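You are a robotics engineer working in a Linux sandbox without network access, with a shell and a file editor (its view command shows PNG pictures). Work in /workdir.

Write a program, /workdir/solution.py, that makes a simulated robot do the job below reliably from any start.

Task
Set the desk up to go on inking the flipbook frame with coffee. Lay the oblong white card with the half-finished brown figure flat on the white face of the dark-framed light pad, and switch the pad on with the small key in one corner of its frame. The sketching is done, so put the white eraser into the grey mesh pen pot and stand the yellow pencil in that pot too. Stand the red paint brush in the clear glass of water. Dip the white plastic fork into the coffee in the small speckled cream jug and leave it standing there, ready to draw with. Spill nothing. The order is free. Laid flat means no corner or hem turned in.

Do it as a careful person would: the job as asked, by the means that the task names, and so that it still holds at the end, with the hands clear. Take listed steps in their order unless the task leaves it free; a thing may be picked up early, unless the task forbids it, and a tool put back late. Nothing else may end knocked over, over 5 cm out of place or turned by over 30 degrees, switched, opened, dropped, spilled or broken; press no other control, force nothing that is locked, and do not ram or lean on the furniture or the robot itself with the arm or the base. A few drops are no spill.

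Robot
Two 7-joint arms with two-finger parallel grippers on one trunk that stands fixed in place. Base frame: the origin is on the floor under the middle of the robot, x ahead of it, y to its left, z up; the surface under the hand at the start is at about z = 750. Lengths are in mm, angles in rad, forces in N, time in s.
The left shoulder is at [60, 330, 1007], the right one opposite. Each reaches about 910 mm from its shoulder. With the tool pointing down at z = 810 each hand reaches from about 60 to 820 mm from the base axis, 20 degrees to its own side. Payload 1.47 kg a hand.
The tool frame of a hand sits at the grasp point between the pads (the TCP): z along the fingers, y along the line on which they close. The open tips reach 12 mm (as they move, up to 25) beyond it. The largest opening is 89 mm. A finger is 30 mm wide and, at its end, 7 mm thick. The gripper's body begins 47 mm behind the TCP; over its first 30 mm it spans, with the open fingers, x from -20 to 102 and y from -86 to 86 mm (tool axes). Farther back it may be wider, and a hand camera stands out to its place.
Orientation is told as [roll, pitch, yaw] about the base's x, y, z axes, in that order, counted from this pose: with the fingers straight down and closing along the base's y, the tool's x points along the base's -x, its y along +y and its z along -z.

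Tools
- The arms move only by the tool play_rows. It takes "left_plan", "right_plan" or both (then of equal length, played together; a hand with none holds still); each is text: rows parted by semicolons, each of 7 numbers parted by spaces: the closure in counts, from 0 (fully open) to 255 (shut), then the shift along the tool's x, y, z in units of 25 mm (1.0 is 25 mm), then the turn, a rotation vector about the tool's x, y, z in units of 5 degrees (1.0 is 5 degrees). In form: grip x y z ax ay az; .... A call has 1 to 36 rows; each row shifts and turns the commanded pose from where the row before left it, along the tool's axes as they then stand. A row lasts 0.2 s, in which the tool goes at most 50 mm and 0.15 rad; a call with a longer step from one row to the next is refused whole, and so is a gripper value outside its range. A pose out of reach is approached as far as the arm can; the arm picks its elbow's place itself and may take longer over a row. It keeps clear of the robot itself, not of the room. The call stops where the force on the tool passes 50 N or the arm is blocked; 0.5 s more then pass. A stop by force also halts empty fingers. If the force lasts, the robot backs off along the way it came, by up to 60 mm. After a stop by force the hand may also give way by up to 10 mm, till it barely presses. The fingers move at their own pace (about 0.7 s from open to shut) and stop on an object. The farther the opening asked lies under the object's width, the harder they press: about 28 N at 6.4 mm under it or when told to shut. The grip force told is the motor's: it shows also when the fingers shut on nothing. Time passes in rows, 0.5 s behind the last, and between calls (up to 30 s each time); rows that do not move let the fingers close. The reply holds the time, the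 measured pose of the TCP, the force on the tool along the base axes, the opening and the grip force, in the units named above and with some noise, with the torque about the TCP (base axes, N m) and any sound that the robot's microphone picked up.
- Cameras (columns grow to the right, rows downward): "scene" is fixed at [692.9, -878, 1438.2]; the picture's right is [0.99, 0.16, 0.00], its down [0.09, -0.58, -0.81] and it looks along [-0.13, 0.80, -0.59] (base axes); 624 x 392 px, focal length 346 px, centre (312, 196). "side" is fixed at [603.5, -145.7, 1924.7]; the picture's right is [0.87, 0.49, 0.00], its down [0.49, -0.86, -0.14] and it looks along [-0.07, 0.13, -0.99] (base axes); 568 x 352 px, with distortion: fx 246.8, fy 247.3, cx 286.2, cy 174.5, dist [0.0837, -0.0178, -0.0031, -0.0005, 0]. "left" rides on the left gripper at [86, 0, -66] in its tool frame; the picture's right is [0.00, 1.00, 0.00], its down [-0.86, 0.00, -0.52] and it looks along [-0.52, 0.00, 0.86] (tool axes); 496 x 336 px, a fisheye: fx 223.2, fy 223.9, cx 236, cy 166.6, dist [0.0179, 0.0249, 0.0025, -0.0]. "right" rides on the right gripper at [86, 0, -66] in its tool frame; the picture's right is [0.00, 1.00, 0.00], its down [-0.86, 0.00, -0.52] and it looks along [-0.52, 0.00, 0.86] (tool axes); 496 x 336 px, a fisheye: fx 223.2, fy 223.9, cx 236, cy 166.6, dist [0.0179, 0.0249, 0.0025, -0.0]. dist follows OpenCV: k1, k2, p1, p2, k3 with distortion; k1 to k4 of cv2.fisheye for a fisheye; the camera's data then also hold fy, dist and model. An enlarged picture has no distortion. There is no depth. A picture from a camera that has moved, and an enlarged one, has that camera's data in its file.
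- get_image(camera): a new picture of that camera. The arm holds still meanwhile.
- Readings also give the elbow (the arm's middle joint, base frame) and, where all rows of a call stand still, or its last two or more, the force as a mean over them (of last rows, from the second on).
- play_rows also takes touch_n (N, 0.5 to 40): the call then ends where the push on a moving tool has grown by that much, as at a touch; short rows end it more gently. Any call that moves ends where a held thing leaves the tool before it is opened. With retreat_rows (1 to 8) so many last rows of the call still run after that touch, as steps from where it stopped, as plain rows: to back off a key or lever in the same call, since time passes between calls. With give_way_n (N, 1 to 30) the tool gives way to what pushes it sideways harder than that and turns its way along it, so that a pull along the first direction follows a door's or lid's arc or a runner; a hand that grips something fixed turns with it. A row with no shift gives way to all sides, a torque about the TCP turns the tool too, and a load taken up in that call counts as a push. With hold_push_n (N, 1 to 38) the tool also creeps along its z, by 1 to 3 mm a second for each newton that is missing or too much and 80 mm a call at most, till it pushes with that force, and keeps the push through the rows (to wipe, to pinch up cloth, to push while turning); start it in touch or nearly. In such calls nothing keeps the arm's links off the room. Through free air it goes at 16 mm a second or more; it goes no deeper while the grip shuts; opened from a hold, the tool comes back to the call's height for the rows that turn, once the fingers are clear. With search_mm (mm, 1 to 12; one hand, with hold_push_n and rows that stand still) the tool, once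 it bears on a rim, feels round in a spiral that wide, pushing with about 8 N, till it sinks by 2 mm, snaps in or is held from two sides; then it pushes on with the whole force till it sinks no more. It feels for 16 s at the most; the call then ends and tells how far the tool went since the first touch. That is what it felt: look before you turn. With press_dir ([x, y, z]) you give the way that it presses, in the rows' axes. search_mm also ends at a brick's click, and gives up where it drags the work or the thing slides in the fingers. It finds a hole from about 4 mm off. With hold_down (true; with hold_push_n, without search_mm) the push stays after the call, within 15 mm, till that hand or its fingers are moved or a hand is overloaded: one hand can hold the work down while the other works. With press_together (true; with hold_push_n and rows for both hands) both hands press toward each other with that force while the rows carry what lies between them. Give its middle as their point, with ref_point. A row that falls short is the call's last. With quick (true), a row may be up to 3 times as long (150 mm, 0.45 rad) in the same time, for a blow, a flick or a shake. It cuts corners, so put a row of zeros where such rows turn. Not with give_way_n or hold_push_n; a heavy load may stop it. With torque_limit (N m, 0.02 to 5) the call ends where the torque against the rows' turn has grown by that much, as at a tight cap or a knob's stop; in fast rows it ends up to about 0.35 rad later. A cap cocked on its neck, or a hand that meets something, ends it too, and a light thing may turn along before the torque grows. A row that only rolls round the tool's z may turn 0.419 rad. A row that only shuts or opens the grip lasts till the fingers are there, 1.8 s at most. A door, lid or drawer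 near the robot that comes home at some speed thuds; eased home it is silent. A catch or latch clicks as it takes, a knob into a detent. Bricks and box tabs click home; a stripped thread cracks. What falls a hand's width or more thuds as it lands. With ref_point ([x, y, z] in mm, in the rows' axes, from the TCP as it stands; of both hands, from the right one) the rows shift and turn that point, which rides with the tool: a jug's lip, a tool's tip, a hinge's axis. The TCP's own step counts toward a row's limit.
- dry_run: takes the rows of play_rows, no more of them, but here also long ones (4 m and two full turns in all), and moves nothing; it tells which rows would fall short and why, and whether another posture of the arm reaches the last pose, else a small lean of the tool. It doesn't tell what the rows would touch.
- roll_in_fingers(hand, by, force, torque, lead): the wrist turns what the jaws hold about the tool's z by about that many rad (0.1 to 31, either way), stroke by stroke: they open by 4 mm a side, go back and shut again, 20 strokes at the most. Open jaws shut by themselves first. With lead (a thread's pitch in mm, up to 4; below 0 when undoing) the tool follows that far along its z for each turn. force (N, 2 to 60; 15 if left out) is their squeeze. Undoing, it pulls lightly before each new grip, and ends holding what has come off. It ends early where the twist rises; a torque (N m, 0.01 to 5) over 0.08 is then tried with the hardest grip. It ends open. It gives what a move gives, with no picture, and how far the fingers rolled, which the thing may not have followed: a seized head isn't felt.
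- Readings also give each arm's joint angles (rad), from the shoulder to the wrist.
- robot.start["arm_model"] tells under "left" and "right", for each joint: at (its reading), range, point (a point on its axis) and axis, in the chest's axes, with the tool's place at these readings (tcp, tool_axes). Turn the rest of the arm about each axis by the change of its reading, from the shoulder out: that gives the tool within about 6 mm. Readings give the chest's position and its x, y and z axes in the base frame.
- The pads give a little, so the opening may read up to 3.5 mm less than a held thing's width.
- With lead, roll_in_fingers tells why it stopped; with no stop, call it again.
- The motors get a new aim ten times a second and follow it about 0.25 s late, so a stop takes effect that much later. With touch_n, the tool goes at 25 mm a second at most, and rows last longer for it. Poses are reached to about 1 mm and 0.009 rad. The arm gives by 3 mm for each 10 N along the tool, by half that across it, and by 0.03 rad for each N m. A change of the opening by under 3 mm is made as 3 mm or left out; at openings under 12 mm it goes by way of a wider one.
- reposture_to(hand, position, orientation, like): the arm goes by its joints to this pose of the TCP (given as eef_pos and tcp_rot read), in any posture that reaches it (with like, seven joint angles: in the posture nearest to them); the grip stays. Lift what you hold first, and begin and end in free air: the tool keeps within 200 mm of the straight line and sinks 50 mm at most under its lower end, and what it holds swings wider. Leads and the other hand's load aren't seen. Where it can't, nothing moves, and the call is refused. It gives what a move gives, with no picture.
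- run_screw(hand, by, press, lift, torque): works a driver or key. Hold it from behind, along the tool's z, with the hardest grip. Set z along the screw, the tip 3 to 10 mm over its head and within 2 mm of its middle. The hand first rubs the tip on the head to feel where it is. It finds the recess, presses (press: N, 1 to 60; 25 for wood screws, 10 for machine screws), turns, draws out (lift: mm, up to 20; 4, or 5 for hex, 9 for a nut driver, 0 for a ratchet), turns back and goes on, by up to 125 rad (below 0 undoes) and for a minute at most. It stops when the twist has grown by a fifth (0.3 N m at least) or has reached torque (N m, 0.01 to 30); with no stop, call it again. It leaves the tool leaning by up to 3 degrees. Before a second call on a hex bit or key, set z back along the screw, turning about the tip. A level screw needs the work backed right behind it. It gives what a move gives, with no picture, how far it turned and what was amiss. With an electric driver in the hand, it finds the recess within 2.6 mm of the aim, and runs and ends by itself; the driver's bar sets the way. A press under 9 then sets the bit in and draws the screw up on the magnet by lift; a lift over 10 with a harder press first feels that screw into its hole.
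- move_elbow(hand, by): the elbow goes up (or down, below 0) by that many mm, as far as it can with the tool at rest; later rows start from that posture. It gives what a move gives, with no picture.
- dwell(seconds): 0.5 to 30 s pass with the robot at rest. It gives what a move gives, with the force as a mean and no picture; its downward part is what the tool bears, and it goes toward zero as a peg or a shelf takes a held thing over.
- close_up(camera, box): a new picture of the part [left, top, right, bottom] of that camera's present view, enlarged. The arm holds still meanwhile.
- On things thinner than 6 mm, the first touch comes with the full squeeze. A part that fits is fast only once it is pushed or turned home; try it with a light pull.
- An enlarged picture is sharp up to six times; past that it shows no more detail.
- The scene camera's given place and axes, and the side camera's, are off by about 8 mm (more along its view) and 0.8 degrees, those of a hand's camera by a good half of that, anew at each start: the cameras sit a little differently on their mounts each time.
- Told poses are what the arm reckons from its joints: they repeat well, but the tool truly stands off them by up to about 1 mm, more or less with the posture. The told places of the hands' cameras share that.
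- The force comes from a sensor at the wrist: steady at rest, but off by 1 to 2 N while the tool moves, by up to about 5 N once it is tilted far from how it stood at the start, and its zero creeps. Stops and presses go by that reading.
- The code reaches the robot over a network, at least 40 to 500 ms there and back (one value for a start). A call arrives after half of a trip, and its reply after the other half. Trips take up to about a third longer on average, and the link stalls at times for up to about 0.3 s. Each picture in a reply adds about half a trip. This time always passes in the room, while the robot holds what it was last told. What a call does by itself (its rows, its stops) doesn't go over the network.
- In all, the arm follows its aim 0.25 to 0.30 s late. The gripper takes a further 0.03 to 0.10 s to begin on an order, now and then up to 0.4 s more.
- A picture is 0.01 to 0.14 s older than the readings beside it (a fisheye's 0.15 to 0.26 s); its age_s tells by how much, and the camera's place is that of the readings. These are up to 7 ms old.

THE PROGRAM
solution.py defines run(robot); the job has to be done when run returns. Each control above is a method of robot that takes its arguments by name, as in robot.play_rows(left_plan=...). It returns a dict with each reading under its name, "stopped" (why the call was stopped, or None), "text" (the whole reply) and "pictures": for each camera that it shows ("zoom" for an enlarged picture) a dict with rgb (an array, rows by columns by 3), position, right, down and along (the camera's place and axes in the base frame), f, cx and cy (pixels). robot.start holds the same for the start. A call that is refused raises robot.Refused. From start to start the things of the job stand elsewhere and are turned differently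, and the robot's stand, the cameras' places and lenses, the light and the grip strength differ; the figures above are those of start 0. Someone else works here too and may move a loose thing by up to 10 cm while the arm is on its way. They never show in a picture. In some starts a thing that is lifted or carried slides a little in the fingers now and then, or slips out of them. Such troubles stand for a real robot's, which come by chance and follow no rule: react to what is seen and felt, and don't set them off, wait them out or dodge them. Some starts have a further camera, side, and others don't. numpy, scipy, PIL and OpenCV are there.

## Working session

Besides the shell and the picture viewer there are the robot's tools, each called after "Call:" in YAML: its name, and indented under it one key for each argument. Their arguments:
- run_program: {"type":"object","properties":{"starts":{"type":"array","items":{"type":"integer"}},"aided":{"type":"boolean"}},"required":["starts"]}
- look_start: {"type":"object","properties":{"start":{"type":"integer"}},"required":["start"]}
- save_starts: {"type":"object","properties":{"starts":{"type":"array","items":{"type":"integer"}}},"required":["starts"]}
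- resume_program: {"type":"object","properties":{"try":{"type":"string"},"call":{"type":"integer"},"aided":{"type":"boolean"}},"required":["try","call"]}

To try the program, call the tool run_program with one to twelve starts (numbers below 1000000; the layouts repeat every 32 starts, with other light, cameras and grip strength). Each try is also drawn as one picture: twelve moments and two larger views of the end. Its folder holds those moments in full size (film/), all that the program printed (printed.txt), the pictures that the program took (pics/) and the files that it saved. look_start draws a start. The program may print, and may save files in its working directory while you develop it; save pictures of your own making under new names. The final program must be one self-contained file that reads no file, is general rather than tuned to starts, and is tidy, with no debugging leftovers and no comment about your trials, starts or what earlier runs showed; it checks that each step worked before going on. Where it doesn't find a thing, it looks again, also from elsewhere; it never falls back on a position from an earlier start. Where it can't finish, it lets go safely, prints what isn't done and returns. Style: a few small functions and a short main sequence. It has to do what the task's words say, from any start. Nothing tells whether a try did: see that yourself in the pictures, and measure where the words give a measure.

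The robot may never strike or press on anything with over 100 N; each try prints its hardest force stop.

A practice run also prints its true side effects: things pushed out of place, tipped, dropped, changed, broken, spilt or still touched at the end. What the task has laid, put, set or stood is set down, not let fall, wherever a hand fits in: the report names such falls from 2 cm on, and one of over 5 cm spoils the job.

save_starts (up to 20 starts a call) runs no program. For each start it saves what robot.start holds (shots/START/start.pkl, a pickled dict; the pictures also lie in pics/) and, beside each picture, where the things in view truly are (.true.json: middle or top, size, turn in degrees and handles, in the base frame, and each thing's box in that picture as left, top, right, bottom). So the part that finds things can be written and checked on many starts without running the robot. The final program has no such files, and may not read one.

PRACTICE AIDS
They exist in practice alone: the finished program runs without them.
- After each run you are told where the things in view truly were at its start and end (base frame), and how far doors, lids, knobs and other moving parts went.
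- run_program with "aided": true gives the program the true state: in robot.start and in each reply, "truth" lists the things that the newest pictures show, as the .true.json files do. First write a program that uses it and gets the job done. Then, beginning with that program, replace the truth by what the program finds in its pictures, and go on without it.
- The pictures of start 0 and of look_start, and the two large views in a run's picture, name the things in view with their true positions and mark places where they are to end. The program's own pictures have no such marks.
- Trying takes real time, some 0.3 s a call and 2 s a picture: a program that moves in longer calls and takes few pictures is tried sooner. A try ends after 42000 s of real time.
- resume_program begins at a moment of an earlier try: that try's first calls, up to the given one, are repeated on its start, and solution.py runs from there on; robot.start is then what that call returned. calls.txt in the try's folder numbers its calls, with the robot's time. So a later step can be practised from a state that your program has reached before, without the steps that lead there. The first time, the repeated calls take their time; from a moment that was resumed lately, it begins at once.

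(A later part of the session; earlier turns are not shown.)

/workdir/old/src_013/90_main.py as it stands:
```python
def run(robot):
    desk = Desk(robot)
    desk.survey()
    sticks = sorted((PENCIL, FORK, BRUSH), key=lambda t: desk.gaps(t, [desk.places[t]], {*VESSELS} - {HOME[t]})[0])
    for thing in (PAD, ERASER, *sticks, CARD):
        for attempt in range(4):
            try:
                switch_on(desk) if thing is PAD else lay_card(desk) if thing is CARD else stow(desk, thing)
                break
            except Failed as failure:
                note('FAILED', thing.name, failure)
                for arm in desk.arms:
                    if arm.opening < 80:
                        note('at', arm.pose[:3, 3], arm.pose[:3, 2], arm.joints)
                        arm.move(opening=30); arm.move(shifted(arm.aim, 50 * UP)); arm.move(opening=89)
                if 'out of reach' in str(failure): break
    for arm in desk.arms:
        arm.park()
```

```bash
cd /workdir && cat src/30_find.py
```

```text
# ---------------------------------------------------------------- finding things
# In this part a place on the desk is a complex number, x + iy.

def path(*corners, count=48):
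    """Evenly spaced points along straight lines through the corners."""
    run = np.concatenate([[0], np.cumsum(np.abs(np.diff(corners)))])
    return np.interp(np.linspace(0, run[-1], count + 1), run, np.array(corners, complex))


def mirrored(*corners):
    return path(*corners, *np.conj(corners[::-1]), corners[0], count=72)


def both_sides(height, *corners):
    """Cues for an outline whose left and right side must each show."""
    return [("edge", height, path(*side, count=36)) for side in (corners, np.conj(corners))]


def oblong(length, width):
    return mirrored(complex(-length, width) / 2, complex(length, width) / 2)


def circle(radius, count=40):
    return radius * np.exp(2j * np.pi * np.arange(count + 1) / count)


COLOURS = {  # ranges of brightness, of red over green and of green over blue (in per cent)
    "white": [(115, 256), (-12, 10), (-12, 7)],
    "grey": [(62, 190), (-14, 9), (-14, 6)],
    "dim": [(0, 140), (-40, 25), (-40, 25)],
    "dark": [(0, 90), (-40, 25), (-40, 25)],
    "cream": [(60, 256), (-3, 12), (5, 22)],
    "yellow": [(35, 256), (8, 35), (30, 100)],
    "red": [(15, 256), (22, 100), (-12, 14)],
}
JUG_RIM = mirrored(*circle(25.5)[1:14], -18 + 19j, -32 + 2j)
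APPEARANCE = {  # for each way to lie: what shows, at which height, along which line of the thing's own frame
    PAD: [[("white", 9, oblong(190, 126)), ("edge", 9, oblong(202, 136)), ("dim", 9, oblong(216, 160))]],
    CARD: [[("white", 0, oblong(135, 80)), ("edge", 0, oblong(151, 95)), ("ink", 0, path(-15j, 15j))]],
    POT: [[("grey", 4, circle(28)), ("grey", 98, circle(38.5)), ("edge", 98, circle(40)), ("edge", 4, circle(40))]],
    GLASS: [[("dim", 10, circle(30)), ("dim", 92, circle(38)), ("edge", 92, circle(38.5)), ("edge", 10, circle(37))]],
    JUG: [[("cream", 79, np.append(0.92 * JUG_RIM, path(26, 52, count=24))),
           ("edge", 80, JUG_RIM), ("edge", 80, 0.85 * JUG_RIM), ("edge", 25, circle(30))]],
    ERASER: [[("plain", 11, oblong(38, 8)), *both_sides(11, -25, -25 + 10j, 25 + 10j, 25)],
             [("plain", 20, path(-19, 19)), *both_sides(20, -25 + 6j, 25 + 6j),
              ("edge", 20, path(-25 - 4j, -25 + 4j)), ("edge", 20, path(25 - 4j, 25 + 4j))]],
    PENCIL: [[("yellow", 4, path(-87, 70)), ("edge", 4, mirrored(-87 + 4j, 69 + 4j)),
              ("edge", 4, mirrored(70 + 3.5j, 84 + 1j))]],
    BRUSH: [[("red", 4, path(-93, 50)), ("edge", 4, mirrored(-93 + 2j, 10 + 4j, 49 + 3j)),
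             ("edge", 4, mirrored(52 + 3j, 76 + 2.5j, 86 + 2j))]],
    FORK: [[("white", 5, path(-75, 40)), *both_sides(5, -76, -70 + 7.5j, 14 + 4.5j, 32 + 11j, 60 + 10.5j, 75 + 9j)]],
}
LEAST_LIKENESS = {PAD: 0.35, CARD: 0.3, POT: 0.15, GLASS: 0.08, JUG: 0.12,
                  ERASER: 0.35, PENCIL: 0.25, BRUSH: 0.25, FORK: 0.25}


def layers_of(colours, cell):
    """Maps that tell where each colour shows. Edges are complex: their strength, with twice their direction."""
    soft = cv2.GaussianBlur(colours, None, 0.8 / cell)
    red, green, blue = cv2.split(soft)
    scale = 100 / (cv2.max(cv2.max(red, green), blue) + 10)
    shades = cv2.merge([(red + green + blue) / 3, (red - green) * scale, (green - blue) * scale])
    layers = {name: cv2.inRange(shades, *np.array(ranges, float).T.copy()) / np.float32(255)
              for name, ranges in COLOURS.items()}
    slopes = [cv2.Sobel(channel, -1, 0, 1) - 1j * cv2.Sobel(channel, -1, 1, 0) for channel in cv2.split(np.sqrt(soft))]
    layers["edge"] = sum(slope ** 2 for slope in slopes) / (sum(np.abs(slope) ** 2 for slope in slopes) + 5)
    layers["plain"] = layers["white"] * (1 - np.abs(layers["edge"]))
    warmth, patch = shades[..., 1] + shades[..., 2], (round(15 / cell),) * 2
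    on_paper = cv2.blur(layers["white"], patch) > 0.6
    ink = np.clip((warmth - cv2.blur(warmth, patch) - 2) / 4, 0.25, 1) * on_paper
    layers["ink"] = cv2.dilate(ink, np.ones(patch))
    return layers


class Sight:
    """What some views show of a part of the desk, as plans at any height."""

    def __init__(self, views, grid):
        self.views, self.grid, self.plans = views, grid, {}

    def plan(self, height):
        """The views' layers, blended so that near cameras count most."""
        if height not in self.plans:
            points, sums, total = self.grid.points(height), {}, 1e-9
            for view in self.views:
                colours, seen = view.sample(points)
                weight = (seen * (400 / np.linalg.norm(points - view.pose[:3, 3], axis=2)) ** 8).astype(np.float32)
                total = total + weight
                for name, layer in {**layers_of(colours, self.grid.cell), "seen": 1}.items():
                    sums[name] = sums.get(name, 0) + weight * layer
            self.plans[height] = {name: layer / total for name, layer in sums.items()}
        return self.plans[height]

    def values(self, name, height, places):
        layer = self.plan(height)[name]
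        cells = ((places - complex(*self.grid.low)) / self.grid.cell).astype(np.complex64)[..., None].view(np.float32)
        found = cv2.remap(layer[..., None].view(np.float32), cells, None, cv2.INTER_LINEAR)
        return found.view(layer.dtype).reshape(places.shape)

    def likeness(self, cues, spots, yaw):
        """From 0 to 1: how well the cues fit at each of some spots. A part of each may be hidden."""
        score = 1
        for name, height, line in cues:
            line = (line * np.exp(1j * yaw)).astype(np.complex64)
            places, way = spots.astype(np.complex64)[:, None] + (line[1:] + line[:-1]) / 2, np.diff(line)
            values = self.values(name, height, places)
            fit = (values * way.conj() / way).real if name == "edge" else values
            score = score * np.maximum(fit.mean(1), 0) / np.maximum(self.values("seen", height, places).mean(1), 0.7)
        return score

    def best_fit(self, cues, spots, yaws):
        """(likeness, spot, yaw) of the best among all the spots and yaws."""
        parts = np.array_split(spots, len(spots) // 5000 + 1)
        scores = np.array([np.concatenate([self.likeness(cues, part, yaw) for part in parts]) for yaw in yaws])
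        yaw, spot = np.unravel_index(scores.argmax(), scores.shape)
        return scores.max(), spots[spot], yaws[yaw]

    def find(self, thing, region, base=0.0):
        """(likeness, pose) where a thing fits best with its middle in a region of the grid, lying `base` high."""
        best, stride = (0.0, None), round(3.5 / self.grid.cell)
        places, region = (self.grid.x + 1j * self.grid.y)[::stride, ::stride], region[::stride, ::stride]
        steps = np.arange(-3, 4)
        for cues, way_round in product(APPEARANCE[thing], (0, np.pi)):
            cues = [(name, height + base, line) for name, height, line in cues]
            tinted = cv2.dilate(self.plan(cues[0][1])[cues[0][0]], None)[::stride, ::stride] > 0.25
            spots = places[region & (tinted | (thing in VESSELS))]
            if not len(spots):
                continue
            yaw_step = np.pi if thing in (POT, GLASS) else 0.3 if thing is JUG else 9 / thing.length
            score, spot, yaw = self.best_fit(cues, spots, way_round + np.arange(0, np.pi, yaw_step))
            for size in (2.0, 1.0, 0.4):
                nearby = spot + size * np.add.outer(steps, 1j * steps).ravel()
                score, spot, yaw = self.best_fit(cues, nearby, yaw + steps * size / thing.length)
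            if score > best[0]:
                best = score, flat_pose((spot.real, spot.imag), yaw)
        return best

    def front_edge(self):
        """The x at which the floor gives way to the dark top of the desk."""
        darkness = self.plan(0)["dark"].mean(0)
        return float(self.grid.x[0, ndimage.gaussian_filter1d(darkness, 2, order=1).argmax()])


def brightness(view, place, line, height):
    """Grey values along a line in a thing's frame."""
    points = apply(place, np.stack([line.real, line.imag, np.full(line.shape, height)], -1))
    return view.sample(points[None])[0][0].mean(1)


def shows_pad_lit(view, pad, clicked):
    """Whether the face outshines the frame. An overexposed picture can't tell, so the key's click decides."""
    face = np.percentile(brightness(view, pad, oblong(190, 126), PAD.height), 40)
    frame = np.percentile(brightness(view, pad, oblong(218, 159), PAD.height), 30)
    return face > (min(4.6 * frame, 248) if clicked else 5.2 * frame)


def under_eraser(view, centre):
    """The spots of the pot's floor that the eraser covers, from the pot's centre; none if it isn't in there."""
    spots = np.outer(np.sqrt(np.linspace(0, 1, 30)), circle(POT.mouth - 3)).ravel()
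    floor = brightness(view, flat_pose(centre, 0), spots, 15)
    white = floor > 1.4 * np.percentile(floor, 40)
    return spots[white & (white.mean() > 0.05)]


def standing_stick(view, thing, centre):
    """Where a stick's top is, from its vessel's centre, if its colour runs from the floor up past the rim."""
    vessel, colour = HOME[thing], APPEARANCE[thing][0][0][0]
    lines = []
    for rim, foot in product(circle(1, 120), (0, *circle(0.4, 6), *circle(0.85, 16)[3:14])):
        low, high = (on_desk(centre[:2] + (spot.real, spot.imag), height) for spot, height in
                     ((rim * foot * vessel.mouth, vessel.floor), (rim * (vessel.mouth - 3), vessel.height)))
        rise = high - low
        lines.append(low + np.outer(np.linspace(0.35, 0.95, 30) * thing.length / np.linalg.norm(rise), rise))
    lines, tinted = np.array(lines), layers_of(view.rgb, 0.8)[colour]
    fits = cv2.remap(tinted, view.pixels(lines).astype(np.float32), None, cv2.INTER_LINEAR).mean(1) > 0.8
    return lines[fits, -1].mean(0) - centre if fits.any() else None
```

```bash
cd /workdir && cat src/40_arm.py src/50_desk.py
```

```text
# ---------------------------------------------------------------- moving an arm

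@dataclass(eq=False)
class Option:
    """One way for the tool to do something, as poses with straight moves between them."""
    penalty: float
    way: list
    detail: object = None
    sequel: list = ()  # further poses, for which the arm takes a new posture


class Arm:
    """One arm with its gripper and camera. `desk` knows what stands in its way."""

    def __init__(self, desk, side):
        self.desk, self.side = desk, side
        self.opening = FULL_OPENING
        self.camera_error, self.camera_gain = np.eye(4), np.ones(3)
        self.aim = self.pose

    def read(self, name):
        return np.array(self.desk.readings[f"{self.side}_{name}"], float)

    @property
    def pose(self):
        axes = Rotation.from_euler("xyz", self.read("tcp_rot")).as_matrix() @ turn(1, np.pi)
        return pose_of(axes, self.read("eef_pos"))

    @property
    def joints(self):
        return self.read("joint angles")

    @property
    def parked(self):
        """The posture in which the arm is folded up beside the robot."""
        return np.array([-0.6, -0.6, 0, 2.2, 0, 1.3, self.joints[6]])

    @property
    def holds_something(self):
        return self.opening == 0 and self.read("grip_width") > 0.5

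    @property
    def other(self):
        return next(arm for arm in self.desk.arms if arm is not self)

    def posture_for(self, way, opening):
        """(cost, joints): the best posture at the start of a way from which the tool can follow it, or None."""
        posts = self.desk.posts()

        def postures(pose, width=opening):
            return free_postures(self.side, tuple(pose.flat), width, self.desk.edge, posts)

        if not all(len(postures(pose)[0]) for pose in way):
            return None
        first, cost = postures(way[0], FULL_OPENING)
        joints = first
        for pose in filled_in(way, 70, 0.3)[1:]:
            ahead, cost_ahead = postures(pose)
            jump = cdist(joints, ahead)
            smooth = jump.min(1, initial=np.inf) < 0.65
            if not smooth.any():
                return None
            nearest = jump.argmin(1)[smooth]
            first, joints, cost = first[smooth], ahead[nearest], np.maximum(cost[smooth], cost_ahead[nearest])
            cost = cost + 0.5 * jump.min(1)[smooth] ** 2
        best = np.argmin(cost + 0.05 * np.abs(first - self.joints).sum(1))
        return cost[best], first[best]

    def rising(self, joints):
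        """The change of a posture that lifts the whole hand by 1 mm."""
        wrist, tcp = forward(self.side, joints + 1e-3 * np.eye(8, 7))[2:4]
        places = np.hstack([wrist, tcp])
        return np.linalg.pinv((places[:7] - places[7]).T / 1e-3, rcond=0.03) @ np.tile(UP, 2)

    def postures_around(self, near, far, spread, rng):
        """Random postures close to `near`: lifted a little, and on the way to `far`."""
        ahead, lift, loose = rng.random((3, 150, 1))
        postures = near + 0.5 * ahead ** 2 * (far - near) + 200 * lift * self.rising(near)
        return np.clip(postures + loose * rng.normal(0, spread, postures.shape), JOINT_LOW + 0.1, JOINT_HIGH - 0.1)

    def route(self, start, goal):
        """Postures to pass on the way to `goal`. Away from both ends the arm has to gain room, by `growth` a rad."""
        rng = np.random.default_rng(0)
        tip = (0, 0, 70, 90) if self.holds_something else (0, 0, 15, 20)
        around = np.vstack([hand_balls(self.opening), tip]), self.desk.edge, self.desk.posts(), self.other
        ends = clearance(self.side, np.array([start, goal]), *around)

        def free(first, second, growth):
            postures = first + np.linspace(0, 1, 28)[:, None, None] * (second - first)
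            room = clearance(self.side, postures.reshape(-1, 7), *around).reshape(postures.shape[:2])
            wanted = [end - 3 + growth * np.abs(postures - q)[..., :6].max(2) for end, q in zip(ends, (start, goal))]
            return ((room > np.minimum(np.minimum(*wanted), 32)) & (postures[..., 3] > ELBOW_STRAIGHT + 0.1)).all(0)

        if free(start, goal, 50).all():
            return [goal]
        for growth, spread in product((50, 15), (0.15, 0.4, 0.8, 1.5)):
            out, back = self.postures_around(start, goal, spread, rng), self.postures_around(goal, start, spread, rng)
            out, back = out[free(start, out, growth)], back[free(back, goal, growth)]
            if len(out) and len(back):
                out, back = rng.choice(out, round(600 * spread)), rng.choice(back, round(600 * spread))
                routes = [[a, b, goal] for a, b, good in zip(out, back, free(out, back, growth)) if good]
                if routes:
                    return min(routes, key=lambda route: np.linalg.norm(np.diff([start, *route], axis=0), axis=1).sum())
        raise Failed(f"the {self.side} arm has no free way")

    def reposture(self, goal, splits=2):
        """Move by the joints; a stretch that the robot refuses is halved."""
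        *_, tcp, axes = forward(self.side, goal)
        angles = Rotation.from_matrix(axes @ turn(1, np.pi)).as_euler("xyz")
        try:
            reply = self.desk.call("reposture_to", hand=self.side, position=tcp.tolist(),
                                   orientation=angles.tolist(), like=goal.tolist())
        except Failed:
            if not splits:
                raise
            self.reposture((self.joints + goal) / 2, splits - 1)
            self.reposture(goal, splits - 1)
            return
        self.aim = self.pose
        if reply["stopped"]:
            raise Failed(reply["stopped"])

    def swing(self, goal):
        """Go to a posture through free air, if need be by way of the parking posture."""
        try:
            route = self.route(self.joints, goal)
        except Failed:
            route = self.route(self.joints, self.parked) + self.route(self.parked, goal)
        for stop in route:
            self.reposture(stop)

    def travel(self, goal):
        """Go to a posture, with the other arm out of the way, and open the hand there."""
        self.other.park()
        self.swing(goal)
        if self.opening < FULL_OPENING:
            self.move(opening=FULL_OPENING)

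    def park(self):
        if np.abs(self.parked - self.joints).max() > 0.3:
            self.swing(self.parked)

    def rows(self, way, step, angle_step=0.12):
        grip = round(255 * (1 - self.opening / FULL_OPENING))
        way, rows = filled_in([self.aim, *way], step, angle_step), []
        for before, after in zip(way, way[1:]):
            change = np.linalg.inv(before) @ after
            spin = Rotation.from_matrix(change[:3, :3]).as_rotvec() / (5 * DEG)
            rows.append(" ".join([str(grip)] + [f"{v:.4f}" for v in (*change[:3, 3] / 25, *spin)]))
        return rows

    def can_follow(self, way, opening):
        """Ask the robot. It goes by the fingers as they stand, so they are narrowed if its own body is too near."""
        plan = {f"{self.side}_plan": ";".join(self.rows(way, 100, 0.5)[:36])}
        verdict = self.desk.call("dry_run", **plan)["text"]
        if "robot's body" in verdict:
            self.move(opening=opening)
            verdict = self.desk.call("dry_run", **plan)["text"]
        return "every row is in reach" in verdict

    def move(self, *way, step=25.0, opening=None, **feeling):
        """Move straight through the poses, `step` mm a row. Tells whether a touch ended the move."""
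        self.opening = self.opening if opening is None else opening
        way = way or [self.aim]
        rows = self.rows(way, step)
        for first in range(0, len(rows), 36):
            plan = {f"{self.side}_plan": ";".join(rows[first:first + 36])}
            stopped = self.desk.call("play_rows", **plan, **feeling)["stopped"]
            if stopped:
                self.aim = self.pose
                if "as much as was asked" not in stopped:
                    raise Failed(stopped)
                return True
        self.aim = way[-1]
        if not feeling and np.linalg.norm(self.pose[:3, 3] - self.aim[:3, 3]) > 10:
            self.aim = self.pose
            raise Failed(f"the {self.side} hand fell short of its aim")
        return False

    def settle(self, depth):
        """Edge down by at most `depth` until the tool bears lightly on something."""
        self.desk.call("dwell", seconds=0.5)
        free = self.read("wrist_force")[2]
        for pose in steps_between(self.aim, shifted(self.aim, -depth * UP), 0.8):
            self.move(pose)
            if self.read("wrist_force")[2] > free + 1.2:
                return

    def let_go(self):
        """Set down what the hand still holds, and lift it clear of the desk."""
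        if self.holds_something:
            self.move(shifted(self.aim, (DESK_Z + 15 - self.aim[2, 3]) * UP), step=4, touch_n=3)
            self.move(opening=self.read("grip_width") + 8)
        if self.aim[2, 3] < DESK_Z + 140:
            self.move(shifted(self.aim, (DESK_Z + 150 - self.aim[2, 3]) * UP), step=5, touch_n=8)


# ---------------------------------------------------------------- the desk as the robot knows it

SURVEY = [(400, 60, -60), (600, 40, -30), (600, 380, 10), (400, 430, 80)]  # x, y and heading of the left camera
NOTICEABLE = 16.0  # a thing seen this far from its last place has been moved


class Desk:
    """The robot, and where it last saw each thing."""

    def __init__(self, robot):
        self.robot, self.readings = robot, dict(robot.start)
        self.arms = [Arm(self, "left"), Arm(self, "right")]
        self.places, self.edge = {}, STAND_FRONT
        self.lifted, self.stowed, self.tops, self.doubted = set(), set(), {}, {}
        self.covered, self.key_clicked = np.zeros(0), False

    def call(self, name, **arguments):
        try:
            reply = getattr(self.robot, name)(**arguments)
        except self.robot.Refused as refusal:
            raise Failed(str(refusal)) from refusal
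        self.readings.update(reply)
        return reply

    def posts(self):
        """Upright cylinders (x, y, radius, foot, top) that the arms keep out of."""
        posts = set()
        for thing, vessel in HOME.items():
            if vessel in self.places:
                (x, y, _), handle = apply(self.places[vessel], [(0, 0, 0), (vessel.length / 2 - 16, 0, 0)])
                top = DESK_Z + vessel.height
                posts |= {(x, y, vessel.width / 2 + 4, 0, top), (*handle[:2], 18, 0, top)}
                if thing in self.stowed:
                    lean = self.tops.get(thing)
                    x, y, spread = (x, y, 0.45) if lean is None else (x + lean[0], y + lean[1], 0.2)
                    posts.add((x, y, spread * thing.length, top + 10, DESK_Z + 0.92 * thing.length))
        if PAD in self.places:
            x, y = self.places[PAD][:2, 3]
            posts |= {(x + 225, y + 280, 110, 0, 1500), (x + 230, y - 980, 135, 0, 1160)}  # copy stand and fan
        return tuple(posts)

    def plan(self, options, opening):
        """(arm, first posture, option) for the cheapest option that an arm can follow, or None."""
        least, best = np.inf, None
        for option, arm in product(sorted(options, key=lambda option: option.penalty), self.arms):
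            if least < option.penalty + 0.5:
                break
            found = [arm.posture_for(way, opening) for way in (option.way, option.sequel) if way]
            cost = option.penalty + max(part[0] if part else np.inf for part in found)
            if cost < least:
                least, best = cost, (arm, found[0][1], option)
        return best

    def approach(self, options, opening):
        """Bring an arm to the start of the best option that the robot confirms; gives arm and option."""
        for _ in range(4):
            found = self.plan(options, opening)
            if not found:
                break
            arm, joints, option = found
            with suppress(Failed):
                arm.travel(joints)
                if len(option.way) == 1 or arm.can_follow(option.way, opening):
                    return arm, option
            options.remove(option)
        raise Failed("no arm can get there")

    def look(self, arm, box=None):
        """A picture from a hand's camera once it is at rest, enlarged if a box is given."""
        self.call("dwell", seconds=0.5)
        if box:
            return View(self.call("close_up", camera=arm.side, box=box)["pictures"]["zoom"], arm)
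        return View(self.call("get_image", camera=arm.side)["pictures"][arm.side], arm)

    def look_at(self, target, distance=260):
        """A close view down at a point, past the fingers."""
        sight = np.linalg.inv(pose_of(turn(1, -17 * DEG), CAMERA_IN_TOOL[:3, 3]))
        options = []
        for slant, roll in product(np.arange(4) * 15 * DEG, np.arange(8) * 45 * DEG):
            axes = leaning(bearing(outward(target)), slant) @ turn(2, roll)
            options.append(Option(3 * slant, [pose_of(axes, target, (0, 0, distance)) @ sight]))
        return self.look(self.approach(options, FULL_OPENING)[0], [124, 0, 348, 224])

    def survey(self):
        """Views of the whole desk from above."""
        views = []
        for (arm, sign), (x, y, yaw) in product(zip(self.arms, (1, -1)), SURVEY):
            camera = pose_of(leaning(sign * yaw * DEG, 5 * DEG) @ turn(2, np.pi / 2), on_desk((x, sign * y), 400))
            posture = arm.posture_for([camera @ np.linalg.inv(CAMERA_IN_TOOL)], FULL_OPENING)
            if posture:
                arm.travel(posture[1])
                views.append(self.look(arm))
        return Sight(views, Grid(*WORKSPACE, 2.0))

    def support(self, point):
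        """How high above the desk a thing lies at a point."""
        on_pad = PAD in self.places and PAD.distance_to(apply(np.linalg.inv(self.places[PAD]), point[:3])) < 0
        return PAD.height * on_pad

    def room_for(self, thing, grid):
        """Mask of where a thing's middle can be: on the desk, and not inside a vessel."""
        room = (grid.x > self.edge - 5) & (grid.x < self.edge + 720)
        for vessel in ({*VESSELS} & {*self.places}) - {thing}:
            room &= grid.distance(self.places[vessel]) > (50 if thing in VESSELS else 20)
        return room

    def guess(self, thing, sight, ruled_out=()):
        """Note the place in a survey that looks most like a thing."""
        room = self.room_for(thing, sight.grid)
        for place in ruled_out:
            room &= sight.grid.distance(place) > 50
        place = sight.find(thing, room)[1]
        if place is not None:
            self.places[thing] = spun(place, np.pi * (thing.either_end and place[1, 0] > 0))

    def spot(self, thing, view, trust=0.0):
        """A thing's pose, if a view shows it near its last place. With `trust`, less will do at that very place."""
        last, reach = self.places[thing], 130
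        grid = Grid.around(last[:, 3], reach + 0.6 * thing.length, 1.0)
        room = self.room_for(thing, grid) & (grid.distance(last) < reach)
        likeness, place = Sight([view], grid).find(thing, room, 0 if thing is PAD else self.support(last[:, 3]))
        if place is None or thing in HOME and gap_to_posts(apply(place, thing.outline), self.posts()).min() < -20:
            return None
        place = spun(place, np.pi * (thing.either_end and place[:, 0] @ last[:, 0] < 0))
        unmoved = thing.shift_between(place, last) < NOTICEABLE
        return place if likeness > (1 - trust * unmoved) * LEAST_LIKENESS[thing] else None

    def locate(self, thing):
        """A close view of a thing. If it is not where it was, the whole desk is searched for it."""
        ruled_out = []
        for attempt in range(5):
            if thing in self.places:
                last = self.places[thing]
                distance = 330 if thing is PAD else 200 + max(thing.height, 50)
                view = self.look_at(on_desk(last[:, 3], thing.height), distance + 20 * attempt)
                seen = self.spot(thing, view)
                if seen is not None:
                    self.places[thing] = seen
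                    if np.linalg.norm((seen - last)[:, 3]) < 30:
                        return view
                    continue
                ruled_out.append(last)
            if len(ruled_out) > 2:
                break
            self.guess(thing, self.survey(), ruled_out[1:])
        raise NotFound(f"the {thing.name} was not found")

    def confirm(self, thing, arm):
        """A last look at a thing that the hand is about to touch. Gives its pose as this look shows it.

        A doubt is raised once for each place: if a look from above then finds the thing unmoved, that counts.
        """
        last, view = self.places[thing], self.look(arm)
        seen = self.spot(thing, view, trust=0.7)
        if seen is not None and thing.shift_between(seen, last) < NOTICEABLE:
            return seen
        in_sight = all(view.overlooks(apply(last, 0.8 * thing.outline + rise * UP)) for rise in (0, thing.height))
        if in_sight and thing.shift_between(self.doubted.get(thing, np.eye(4)), last) > NOTICEABLE:
            self.doubted[thing] = last
            raise Failed(f"the {thing.name} is no longer where it was")
        return last

    def take_stock(self):
        """Calibrate the hands' cameras, and learn where the desk begins and where each thing is."""
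        first = [self.look(arm) for arm in self.arms]
        sight = self.survey()
        for arm in self.arms:
            views = [view for view in first + sight.views if view.arm is arm]
            arm.camera_error, arm.camera_gain = mount_error(views), white_balance(views)
        self.edge = sight.front_edge()
        for thing in THINGS:
            self.guess(thing, sight)
        for vessel in VESSELS:
            self.locate(vessel)

    def gaps(self, thing, places, others):
        """For each of some places of a thing, its gap to the nearest of the other things."""
        points = np.array([apply(place, thing.outline) for place in places])
        return np.min([np.full(len(places), np.inf)]
                      + [other.distance_to(apply(np.linalg.inv(self.places[other]), points)).min(1)
                         for other in ({*others} & {*self.places}) - {thing, *self.stowed}], axis=0)
```

```bash
cd /workdir && cat src/60_tools.py
```

```text
# ---------------------------------------------------------------- putting the tools away

HOVER = 55.0
FINGER_ROOM = 22.0
OFF_CENTRE = 0.55  # where a stick's tip is set down, as a share of its vessel's radius


def grasp_on(along, tilt, yaw=0.0):
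    """The tool's pose in a thing's frame: leaning along it, with the fingers' lowest edge on the desk."""
    return pose_of(leaning(yaw, tilt), np.array([along, 0, 0]), (-FINGER_HALF_WIDTH, 0, FINGER_REACH))


def on_tip(thing, tip, yaw, lean):
    """A thing's pose when it stands on its tip and leans away from a heading."""
    return pose_of(turn(2, yaw) @ turn(1, np.pi / 2 - lean), tip, (thing.length / 2, 0, thing.height / 2))


def way_in(thing, grasp, centre, yaw, aside=0.0):
    """Tool poses over a thing's vessel, down in it, with the thing leant on the rim, and drawn back."""
    vessel = HOME[thing]
    if thing is ERASER:
        return [pose_of(leaning(yaw, 0), on_desk(centre, vessel.height + rise)) for rise in (90, 30)]
    depth, off_centre = vessel.height - vessel.floor, OFF_CENTRE * vessel.mouth
    foot = on_desk(centre, vessel.floor) + off_centre * heading(yaw + aside)
    slant = np.arctan2(off_centre * np.cos(aside), depth)
    to_rim = off_centre * np.cos(aside) + np.sqrt((vessel.mouth - 5) ** 2 - (off_centre * np.sin(aside)) ** 2)
    leant = on_tip(thing, foot, yaw, np.arctan2(to_rim, depth)) @ grasp
    return [on_tip(thing, on_desk(centre, vessel.height + 25) - 25 * np.tan(slant) * heading(yaw), yaw, slant) @ grasp,
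            on_tip(thing, foot, yaw, slant) @ grasp, leant, shifted(leant, -55 * leant[:3, 2])]


def swings_clear(desk, thing, way):
    """Whether a held thing, led through some poses of its own, keeps off the vessels and what stands in them."""
    points = np.array([apply(pose, thing.outline[::3]) for pose in filled_in(way, 30, 0.2)])
    room = gap_to_posts(points, desk.posts()).min(1)
    return room.min() > min(room[0] - 2, 15)


def stow_options(desk, thing, place):
    """Ways to grasp a thing by its rear end and stand it in its vessel, best leaning where it is in nothing's way.

    A stick leans away from the hand, or toward it if that spares the arm a stretch.
    """
    options, vessel = [], desk.places[HOME[thing]]
    tilts, yaws = np.array([60, 50] if thing is ERASER else [55, 42, 28, 14]) * DEG, np.arange(12) * 30 * DEG
    room = desk.gaps(HOME[thing], [shifted(vessel, -60 * heading(yaw)) for yaw in yaws], (*VESSELS, CARD))
    rolls, axis = (0,) if thing is ERASER else (0, np.pi), thing.height / 2 * UP
    for flip, tilt, (yaw, gap), roll in product(range(1 + thing.either_end), tilts, zip(yaws, room), rolls):
        lying, grasp = spun(place, flip * np.pi), grasp_on(thing.grip_at, tilt)
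        tool, grasp = lying @ grasp, pose_of(turn(0, roll), axis, axis) @ grasp
        inward, twist = way_in(thing, grasp, vessel[:, 3], yaw), abs(wrap(yaw + roll - bearing(lying[:, 0])))
        penalty = 0.5 * (twist + roll) + 3 * (tilts[0] - tilt) + max(70 - gap, 0) / 25
        for lift, share in ((20, 0.2), (20, 0.6), (125, 0.4)):
            raised = shifted(inward[0], (1 - share) * (tool - inward[0])[:3, 3] * [1, 1, 0])
            way = [shifted(tool, HOVER * UP), tool, shifted(tool, lift * UP), raised, *inward]
            if swings_clear(desk, thing, way[2:5] @ np.linalg.inv(grasp)):
                options.append(Option(penalty + share + lift / 200, way, (grasp, yaw)))
    return options


def shift_options(desk, thing, target, grasps):
    """Ways to carry a thing to another place, low over the desk if nothing is in the way."""
    lying = desk.places[thing]
    for lift in (20, 125):
        way = [shifted(place, rise * UP) for place, rise in
               ((lying, HOVER), (lying, 0), (lying, lift), (target, lift), (target, 0), (target, HOVER))]
        if swings_clear(desk, thing, way[1:5]):
            return [Option(penalty + lift / 100, list(way @ grasp), target) for penalty, grasp in grasps]
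    return []


def rake_options(desk, thing):
    """Ways to reach over a stick with open fingers and draw it, or one end of it, along the desk."""
    place, options = desk.places[thing], []
    for side, end, pull in product((1, -1), (0, 1, -1), (110, 80, 55)):
        away, pivot = side * place[:3, 1], np.array([-0.3 * end * thing.length, 0, 0])
        swung = place @ pose_of(turn(2, -side * end * np.arctan(pull / 130)), pivot, pivot)
        target = swung if end else shifted(place, (18 - pull) * away)
        if (away @ outward(place[:3, 3]) < 0 or target[0, 3] < desk.edge + 100
                or desk.gaps(thing, [target], [PAD])[0] < 0 or not swings_clear(desk, thing, [place, target])):
            continue
        for tilt, flip in product(np.arange(10, 60, 12) * DEG, (1, -1)):
            behind = pose_of(leaning(bearing(away), tilt) @ np.diag([flip, flip, 1]),
                             apply(place, (75 * end, side * (thing.width / 2 + 18), 0)),
                             (-flip * FINGER_HALF_WIDTH, 0, SPREAD_REACH))
            drawn = shifted(behind, -pull * away)
            way = [shifted(behind, HOVER * UP), behind, drawn, shifted(drawn, HOVER * UP + 15 * away)]
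            options.append(Option(3 * tilt + abs(end) - pull / 50, way, target))
    return options


def check_held(arm, thing):
    if not 0.4 * thing.grip_width < arm.read("grip_width") < thing.width + 4:
        raise Failed(f"the {thing.name} is not in the fingers")


def touch_down(desk, arm, tool, opening):
    """Lower the fingers until they rest lightly on what lies under them."""
    tool = shifted(tool, desk.support(apply(tool, (0, 0, FINGER_REACH))) * UP)
    arm.move(shifted(tool, 25 * UP), opening=opening, step=8)
    if not arm.move(shifted(tool, 4 * UP), step=4, touch_n=4):
        arm.settle(9)
    elif arm.pose[2, 3] > tool[2, 3] + 6:
        raise Failed("the fingers met something on their way down")


def pick_up(desk, arm, thing, tool):
    """Look once more from just above, feel for the desk and shut the fingers on the thing."""
    correction = desk.confirm(thing, arm) @ np.linalg.inv(desk.places[thing])
    touch_down(desk, arm, correction @ tool, thing.grip_width + FINGER_ROOM)
    arm.move(opening=0)
    check_held(arm, thing)
    desk.lifted.add(thing)


def put_down(arm, thing, tool):
    arm.move(shifted(tool, UP), step=3, touch_n=3)
    arm.move(opening=thing.grip_width + FINGER_ROOM)
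    arm.move(shifted(arm.aim, HOVER * UP), step=15)


def ways_into_reach(desk, thing):
    """Ways to lay a thing on a free part of the desk, turned so that it can go to its vessel from there."""
    place, opening, grasps = desk.places[thing], thing.grip_width + FINGER_ROOM, []
    for share, tilt, yaw in product(np.linspace(-0.36, 0.3, 6), np.array([5, 20, 35, 50]) * DEG, (0, np.pi)):
        grasp = tilt + 4 * abs(share), grasp_on(share * thing.length, tilt, yaw)
        if desk.plan(shift_options(desk, thing, place, [grasp]), opening):
            grasps.append(grasp)
    shoulder = SHOULDER["left" if desk.places[HOME[thing]][1, 3] > 0 else "right"]
    spots = [on_desk(spot) for spot in product(desk.edge + np.arange(130, 400, 65), np.arange(-520, 400, 65))]
    targets = [flat_pose(spot, bearing(spot - shoulder) + twist) for spot in spots for twist in (0, -0.8, 0.8)]
    free = [target for target, gap in zip(targets, desk.gaps(thing, targets, THINGS)) if gap > 35]
    for target in sorted(free, key=lambda target: thing.shift_between(target, place))[:60]:
        options = shift_options(desk, thing, target, grasps)
        if desk.plan(options, opening) and desk.plan(stow_options(desk, thing, target), opening):
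            return options
    return []


def bring_within_reach(desk, thing):
    """Move a thing to a handier place: in the fingers if they can grasp it, else by raking it nearer."""
    options = ways_into_reach(desk, thing)
    if options:
        arm, option = desk.approach(options, thing.grip_width + FINGER_ROOM)
        _, start, *carry, end, _ = option.way
        pick_up(desk, arm, thing, start)
        arm.move(*carry, step=15)
        put_down(arm, thing, end)
    else:
        arm, option = desk.approach(rake_options(desk, thing), SPREAD_OPENING)
        _, start, end, clear = option.way
        desk.confirm(thing, arm)
        touch_down(desk, arm, start, SPREAD_OPENING)
        arm.move(shifted(arm.aim, 1.5 * UP), shifted(arm.aim, 1.5 * UP + (end - start)[:3, 3]), step=4)
        arm.move(clear, step=10)
    desk.places[thing] = option.detail


def lift_off_card(desk, vessel):
    """Take a vessel that stands on the card by its wall and set it down just beside the card."""
    place, options = desk.places[vessel], []
    shifts = [step * heading(yaw) for step, yaw in product(range(10, 41, 5), np.arange(24) * 15 * DEG)]
    shift = shifts[np.minimum(desk.gaps(vessel, [shifted(place, shift) for shift in shifts], THINGS), 8).argmax()]
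    for angle, flip in product(np.array([60, 90, 120, -60, -90, -120]) * DEG, (1, -1)):
        over = place @ pose_of(edgewise(angle, 0, flip), (vessel.mouth + 2) * heading(angle) + (vessel.height + 35) * UP)
        options.append(Option(0, [shifted(over, 40 * UP), over, shifted(over, shift)]))
    arm, option = desk.approach(options, FINGER_ROOM)
    grip = shifted(option.way[1], -30 * UP)
    desk.confirm(vessel, arm)
    arm.move(option.way[1], opening=FINGER_ROOM, step=8)
    if arm.move(grip, step=4, touch_n=3):
        raise Failed(f"the fingers met the rim of the {vessel.name}")
    arm.move(opening=0)
    arm.move(shifted(grip, 8 * UP), shifted(grip, shift + 8 * UP), step=3)
    put_down(arm, vessel, shifted(grip, shift - 2 * UP))
    desk.places[vessel] = shifted(place, shift)


def set_eraser_in(desk, arm, over):
    """Reach into the pot as far as the hand fits, so that the eraser all but stands on its floor."""
    desk.confirm(POT, arm)
    if not arm.move(shifted(over, -105 * UP), step=4, touch_n=3):
        arm.move(shifted(over, -116 * UP), step=1.5, touch_n=2)
    if over[2, 3] - arm.pose[2, 3] < 95:
        raise Failed("the eraser did not go down into the pot")
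    arm.move(opening=arm.read("grip_width") + 4.5)
    arm.move(over, step=10)


def stand_in(desk, arm, thing, grasp, yaw):
    """Feel a stick's tip down to the vessel's floor, lean the stick on the rim and let go."""
    def on_eraser(aside):
        foot = OFF_CENTRE * POT.mouth * np.exp(1j * (yaw + aside))
        return vessel is POT and (np.abs(desk.covered - foot) < 8).sum() > 3

    vessel = HOME[thing]
    desk.confirm(vessel, arm)
    for aside in sorted(np.array([0, 50, -50, 90, -90, 180]) * DEG, key=on_eraser)[:4]:
        over, down, leant, back = way_in(thing, grasp, desk.places[vessel][:, 3], yaw, aside)
        arm.move(over, step=15)
        if not arm.move(shifted(down, 12 * UP), step=4, touch_n=2.5):
            arm.move(shifted(down, -6 * UP), step=1.5, touch_n=2)
        rise = arm.pose[2, 3] - down[2, 3]
        if rise < 24:
            desk.confirm(vessel, arm)
            arm.move(shifted(leant, (rise + 1) * UP), step=4, touch_n=2.5)
            arm.move(opening=thing.grip_width + FINGER_ROOM)
            desk.stowed.add(thing)
            arm.move(shifted(arm.aim, (back - leant)[:3, 3]), step=10)
            return
    raise Failed(f"the {thing.name} did not go down into the {vessel.name}")


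def carry_home(desk, thing):
    """Take a tool into its vessel. If it can't go in, it is laid back where it was."""
    arm, option = desk.approach(stow_options(desk, thing, desk.places[thing]), thing.grip_width + FINGER_ROOM)
    (grasp, yaw), (_, tool, lifted, raised, over, *_) = option.detail, option.way
    pick_up(desk, arm, thing, tool)
    try:
        arm.move(lifted, raised, over)
        check_held(arm, thing)
        if thing is ERASER:
            set_eraser_in(desk, arm, over)
        else:
            stand_in(desk, arm, thing, grasp, yaw)
    except Failed:
        if arm.holds_something:
            arm.move(over, raised, lifted, step=15)
            put_down(arm, thing, tool)
        else:
            desk.places[thing] = flat_pose((arm.pose @ np.linalg.inv(grasp))[:, 3], yaw)
        raise


def is_home(desk, thing):
    """Look into a tool's vessel from above."""
    view = desk.locate(HOME[thing])
    centre = desk.places[HOME[thing]][:3, 3]
    if thing is ERASER:
        desk.covered = under_eraser(view, centre)
        return len(desk.covered) > 0
    desk.tops[thing] = standing_stick(view, thing, centre)
    return desk.tops[thing] is not None


def stow(desk, thing):
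    """Put a tool into its vessel, unless it is seen there."""
    vessel = HOME[thing]
    for _ in range(5):
        if is_home(desk, thing) and thing in desk.lifted:
            desk.stowed.add(thing)
            return
        if desk.gaps(vessel, [desk.places[vessel]], [CARD])[0] < -1:
            lift_off_card(desk, vessel)
            continue
        desk.locate(thing)
        desk.stowed.discard(thing)
        if desk.plan(stow_options(desk, thing, desk.places[thing]), thing.grip_width + FINGER_ROOM):
            carry_home(desk, thing)
        else:
            bring_within_reach(desk, thing)
    raise Failed(f"the {thing.name} does not come to stand in the {vessel.name}")
```

```bash
cd /workdir && cat src/70_card.py src/90_main.py
```

```text
# ---------------------------------------------------------------- the card and the light pad

OVERHANG = 30.0
NAPKIN_FROM_PAD = (-55.0, -870.0)
PINCH_TILT = 51 * DEG
PINCH_OPENING = 48.0
CARD_FROM_TCP = 11.0  # along the fingers, where the pinched card begins


def slide_options(route, height):
    """Ways to press two fingertips on the card and lead it through some places."""
    options, away = [], 1 if route[-1][0, 1] > 0 else -1
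    for tilt, flip, offset in product(np.array([6, 18, 32, -15, -30]) * DEG, (1, -1), (0, -35, 35)):
        axes = leaning(away * np.pi / 2, tilt) @ np.diag([flip, flip, 1])
        lowest = (-flip * np.sign(tilt) * FINGER_HALF_WIDTH, 0, SPREAD_REACH)
        fingers = pose_of(axes, np.array([offset, (8 if tilt > 0 else 30) * away, height]), lowest)
        way = [place @ fingers for place in route]
        way = [shifted(way[0], HOVER * UP), *way, shifted(way[-1], HOVER * UP)]
        options.append(Option(2 * abs(tilt) + abs(offset) / 35, way))
    return options


def slide_card(desk, options):
    arm, option = desk.approach(options, SPREAD_OPENING)
    _, first, *rest, clear = option.way
    desk.confirm(CARD, arm)
    arm.move(shifted(first, 8 * UP), opening=SPREAD_OPENING, step=12)
    arm.move(shifted(first, -5 * UP), step=1.5, touch_n=2)
    arm.move(*rest, step=10, hold_push_n=4.5, press_dir=(-first[2, :3]).tolist())
    arm.move(clear, step=12)
    desk.places[CARD] = rest[-1] @ np.linalg.inv(first) @ desk.places[CARD]


def carry_options(desk, card):
    """Ways to pinch the card where it overhangs the desk, take it to the pad, lay it down and draw back."""
    options, pad, inward = [], desk.places[PAD], card[:3, 1] * np.sign(card[0, 1])
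    near_edge = card[:3, 3] - inward * CARD.width / 2
    if near_edge[0] < STAND_FRONT + 25 and abs(near_edge[1]) < STAND_SIDE + 70:
        return []  # the robot's own stand leaves no room for the lower finger
    for flip, twist, offset in product((1, -1), np.array([0, 20, -20, 40, -40, 65, -65]) * DEG, (0, 45, -45)):
        pinch = pose_of(edgewise(bearing(inward), PINCH_TILT, flip), near_edge,
                        (0, flip * PINCH_OPENING / 2, CARD_FROM_TCP))
        centre, yaw = apply(pad, (offset, 0, PAD.height)), bearing(pad[:, 1]) + twist
        axes, far_edge = edgewise(yaw, PINCH_TILT, flip), centre + (CARD.width / 2 - 6) * heading(yaw)
        landed = pose_of(axes, far_edge + 3 * UP, (0, 0, CARD_FROM_TCP + CARD.width))
        laid = pose_of(axes, far_edge - 82 * heading(yaw) + 11 * UP, (0, 0, FINGER_REACH))
        track = filled_in([card, flat_pose(centre, bearing(card[:, 0]) + yaw - bearing(inward))], 30)
        for rise in (20, 170) if desk.gaps(CARD, track, VESSELS).min() > 15 else (170,):
            laying = [shifted(landed, rise * UP), landed, laid, shifted(laid, -32 * heading(yaw) + 3 * UP)]
            taking = [shifted(pinch, ahead * inward + up * UP)
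                      for ahead, up in ((48, 150), (-18, 70), (-18, 0), (0, 0), (30, (laying[0] - pinch)[2, 3]))]
            options.append(Option(1.5 * abs(twist) + abs(offset) / 70 + rise / 200, taking + laying, flip))
        options.append(Option(options[-1].penalty + 0.7, taking, flip, sequel=laying))
    return options


def can_carry(desk, card):
    return bool(desk.plan(carry_options(desk, card), FINGER_ROOM))


def cheap_trails(spots, toll, ends, will_do):
    """Trails over neighbouring spots, from the first to an end that will do. Each shuns those before it."""
    apart = cdist(spots, spots)
    for _ in range(10):
        cost, before = dijkstra(apart * (apart < 35) * toll, indices=0, return_predecessors=True)
        ends = list(dropwhile(lambda end: not will_do(spots[end]), sorted(ends, key=cost.item)))
        if not ends or np.isinf(cost[ends[0]]):
            return
        trail = ends[:1]
        while trail[0]:
            trail.insert(0, before[trail[0]])
        yield spots[trail]
        toll = toll * (1 + (apart[trail[len(trail) // 3:]].min(0) < 60))


def routes_to_edge(desk):
    """Rows of places that lead the card past everything else to where it overhangs the desk and can be pinched."""
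    def place(spot):
        return flat_pose(spot, np.copysign(np.pi / 2, card[1, 0]))

    card, pad, front = desk.places[CARD], desk.places[PAD][:2, 3], desk.edge + CARD.width / 2 - OVERHANG
    spots = np.array([card[:2, 3], *product(front + np.arange(0, 400, 15), pad[1] + np.arange(-915, 390, 15))])
    for_hand = gap_to_posts(np.array([on_desk(spot, 140) for spot in spots]), ROBOT_POSTS + desk.posts()) - 50
    off_napkin = np.linalg.norm(spots - pad - NAPKIN_FROM_PAD, axis=1) - 155
    room = np.min([desk.gaps(CARD, [place(spot) for spot in spots], THINGS), for_hand, off_napkin], axis=0)
    free = (room > 3) | (room > room[0] - 3) & (np.linalg.norm(spots - spots[0], axis=1) < 70)
    spots, room = spots[free], room[free]
    toll = 1 + (np.maximum(45 - room, 0) / 15) ** 3 + (spots[:, 0] < front + OVERHANG)
    ends = np.flatnonzero(spots[:, 0] == front)[::2]
    for trail in cheap_trails(spots, toll, ends, lambda spot: can_carry(desk, place(spot))):
        yield [card, *map(place, ndimage.gaussian_filter1d(trail, 0.8, axis=0)[2:-1:2]), place(trail[-1])]


def first_leg(desk, route, legs=3):
    """Ways to slide the card as far along a route as one go gets, if the other goes can do the rest."""
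    for halt in range(len(route) - 1, 0, -1):
        options = slide_options(route[:halt + 1], 0)
        if desk.plan(options, SPREAD_OPENING):
            return (halt == len(route) - 1 or legs > 1 and first_leg(desk, route[halt:], legs - 1)) and options
    return None


def slide_toward_edge(desk):
    for route in routes_to_edge(desk):
        options = first_leg(desk, route)
        if options:
            return slide_card(desk, options)
    raise Failed("there is no free way to slide the card to the desk's edge")


def carry_card(desk):
    arm, option = desk.approach(carry_options(desk, desk.places[CARD]), FINGER_ROOM)
    _, hover, before, pinch, lifted, over, landed, laid, back = *option.way, *option.sequel
    arm.move(hover)
    desk.confirm(CARD, arm)
    arm.move(shifted(before, 12 * UP), opening=PINCH_OPENING, step=12)
    arm.move(before, pinch, step=4, touch_n=3)
    arm.move(shifted(pinch, 8 * UP), opening=0, step=2)
    arm.move(lifted, step=15)
    if arm.read("grip_width") < 0.4:
        raise Failed("the card is not in the fingers")
    if option.sequel:
        arm.swing(arm.posture_for(option.sequel, FINGER_ROOM)[1])
    arm.move(over, landed)
    arm.move(laid, step=6)
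    lift = -7 * option.detail * laid[:3, 1]
    arm.move(shifted(laid, lift), opening=14, step=3)
    arm.move(shifted(back, lift - 5 * UP), step=5)
    arm.move(shifted(back, HOVER * UP), step=15)
    desk.places[CARD] = desk.places[PAD]


def card_on_pad(desk):
    """How far the card keeps inside the pad's white face, below 0 where it sticks out."""
    corners = apply(np.linalg.inv(desk.places[PAD]) @ desk.places[CARD], CARD.outline)
    return -FACE.distance_to(corners).max()


def lay_card(desk):
    """Slide the card over the desk's edge, lift it onto the pad there and square it up on the face."""
    for _ in range(8):
        desk.locate(CARD)
        card, inside = desk.places[CARD], card_on_pad(desk)
        overhangs = abs(card[0, 3] - CARD.width / 2 + OVERHANG - desk.edge) < 7 and abs(card[0, 0]) < 0.15
        if inside > 9:
            return
        if inside > -80:
            square = spun(desk.places[PAD], np.pi * (card[:3, 0] @ desk.places[PAD][:3, 0] < 0))
            slide_card(desk, slide_options([card, square], PAD.height))
        elif overhangs and can_carry(desk, card):
            carry_card(desk)
        else:
            slide_toward_edge(desk)
    raise Failed("the card does not come to lie on the pad")


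def press_key(desk, force):
    key, options = apply(desk.places[PAD], KEY_ON_PAD), []
    for yaw, tilt, flip in product(np.arange(-90, 91, 30) * DEG, np.array([15, 30, 45]) * DEG, (1, -1)):
        on_key = pose_of(edgewise(yaw, tilt, flip), key, (0, 4 * flip, FINGER_REACH))
        options.append(Option(2 * tilt, [shifted(on_key, 70 * UP), on_key]))
    arm, option = desk.approach(options, 0)
    above, on_key = option.way
    arm.move(opening=0)
    arm.move(shifted(on_key, 6 * UP), step=15)
    arm.move(shifted(on_key, -(5 + force) * UP), step=1.5, touch_n=force)
    desk.key_clicked = "click" in desk.readings["text"]
    arm.move(above, step=15)


def switch_on(desk):
    """Press the key, each time a little harder, until the face glows."""
    forces = [8, 16, 26, 38]
    while not shows_pad_lit(desk.locate(PAD), desk.places[PAD], desk.key_clicked):
        if not forces:
            raise Failed("the pad does not light up")
        press_key(desk, forces.pop(0))


# ---------------------------------------------------------------- the job

def attempt(desk, step, *things):
    """Try a step a few times. Gives None once it has worked, else the reason why not."""
    reason = None
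    for _ in range(5):
        try:
            return step(desk, *things)
        except NotFound as failure:
            return str(failure)
        except Failed as failure:
            reason = str(failure)
        for arm in desk.arms:
            with suppress(Failed):
                arm.let_go()
    return reason


def work_through(desk):
    """Do each part of the job that is not seen to be done. Gives the parts left undone, with the reasons."""
    def crowding(stick):
        neighbours = {*VESSELS} - {HOME[stick]}
        return desk.gaps(stick, [desk.places[stick]], neighbours)[0] if stick in desk.places else np.inf

    outcome = {"switching the pad on": attempt(desk, switch_on)}
    for thing in (ERASER, *sorted((PENCIL, FORK, BRUSH), key=crowding)):
        outcome[f"putting the {thing.name} into the {HOME[thing].name}"] = attempt(desk, stow, thing)
    outcome["laying the card on the pad"] = attempt(desk, lay_card)
    return {part: reason for part, reason in outcome.items() if reason}


def run(robot):
    desk = Desk(robot)
    attempt(desk, Desk.take_stock)
    work_through(desk)
    undone = work_through(desk)  # the second round checks that everything still holds
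    for arm in desk.arms:
        with suppress(Failed):
            arm.park()
    for part, reason in undone.items():
        print(f"Not done: {part} ({reason}).")
```

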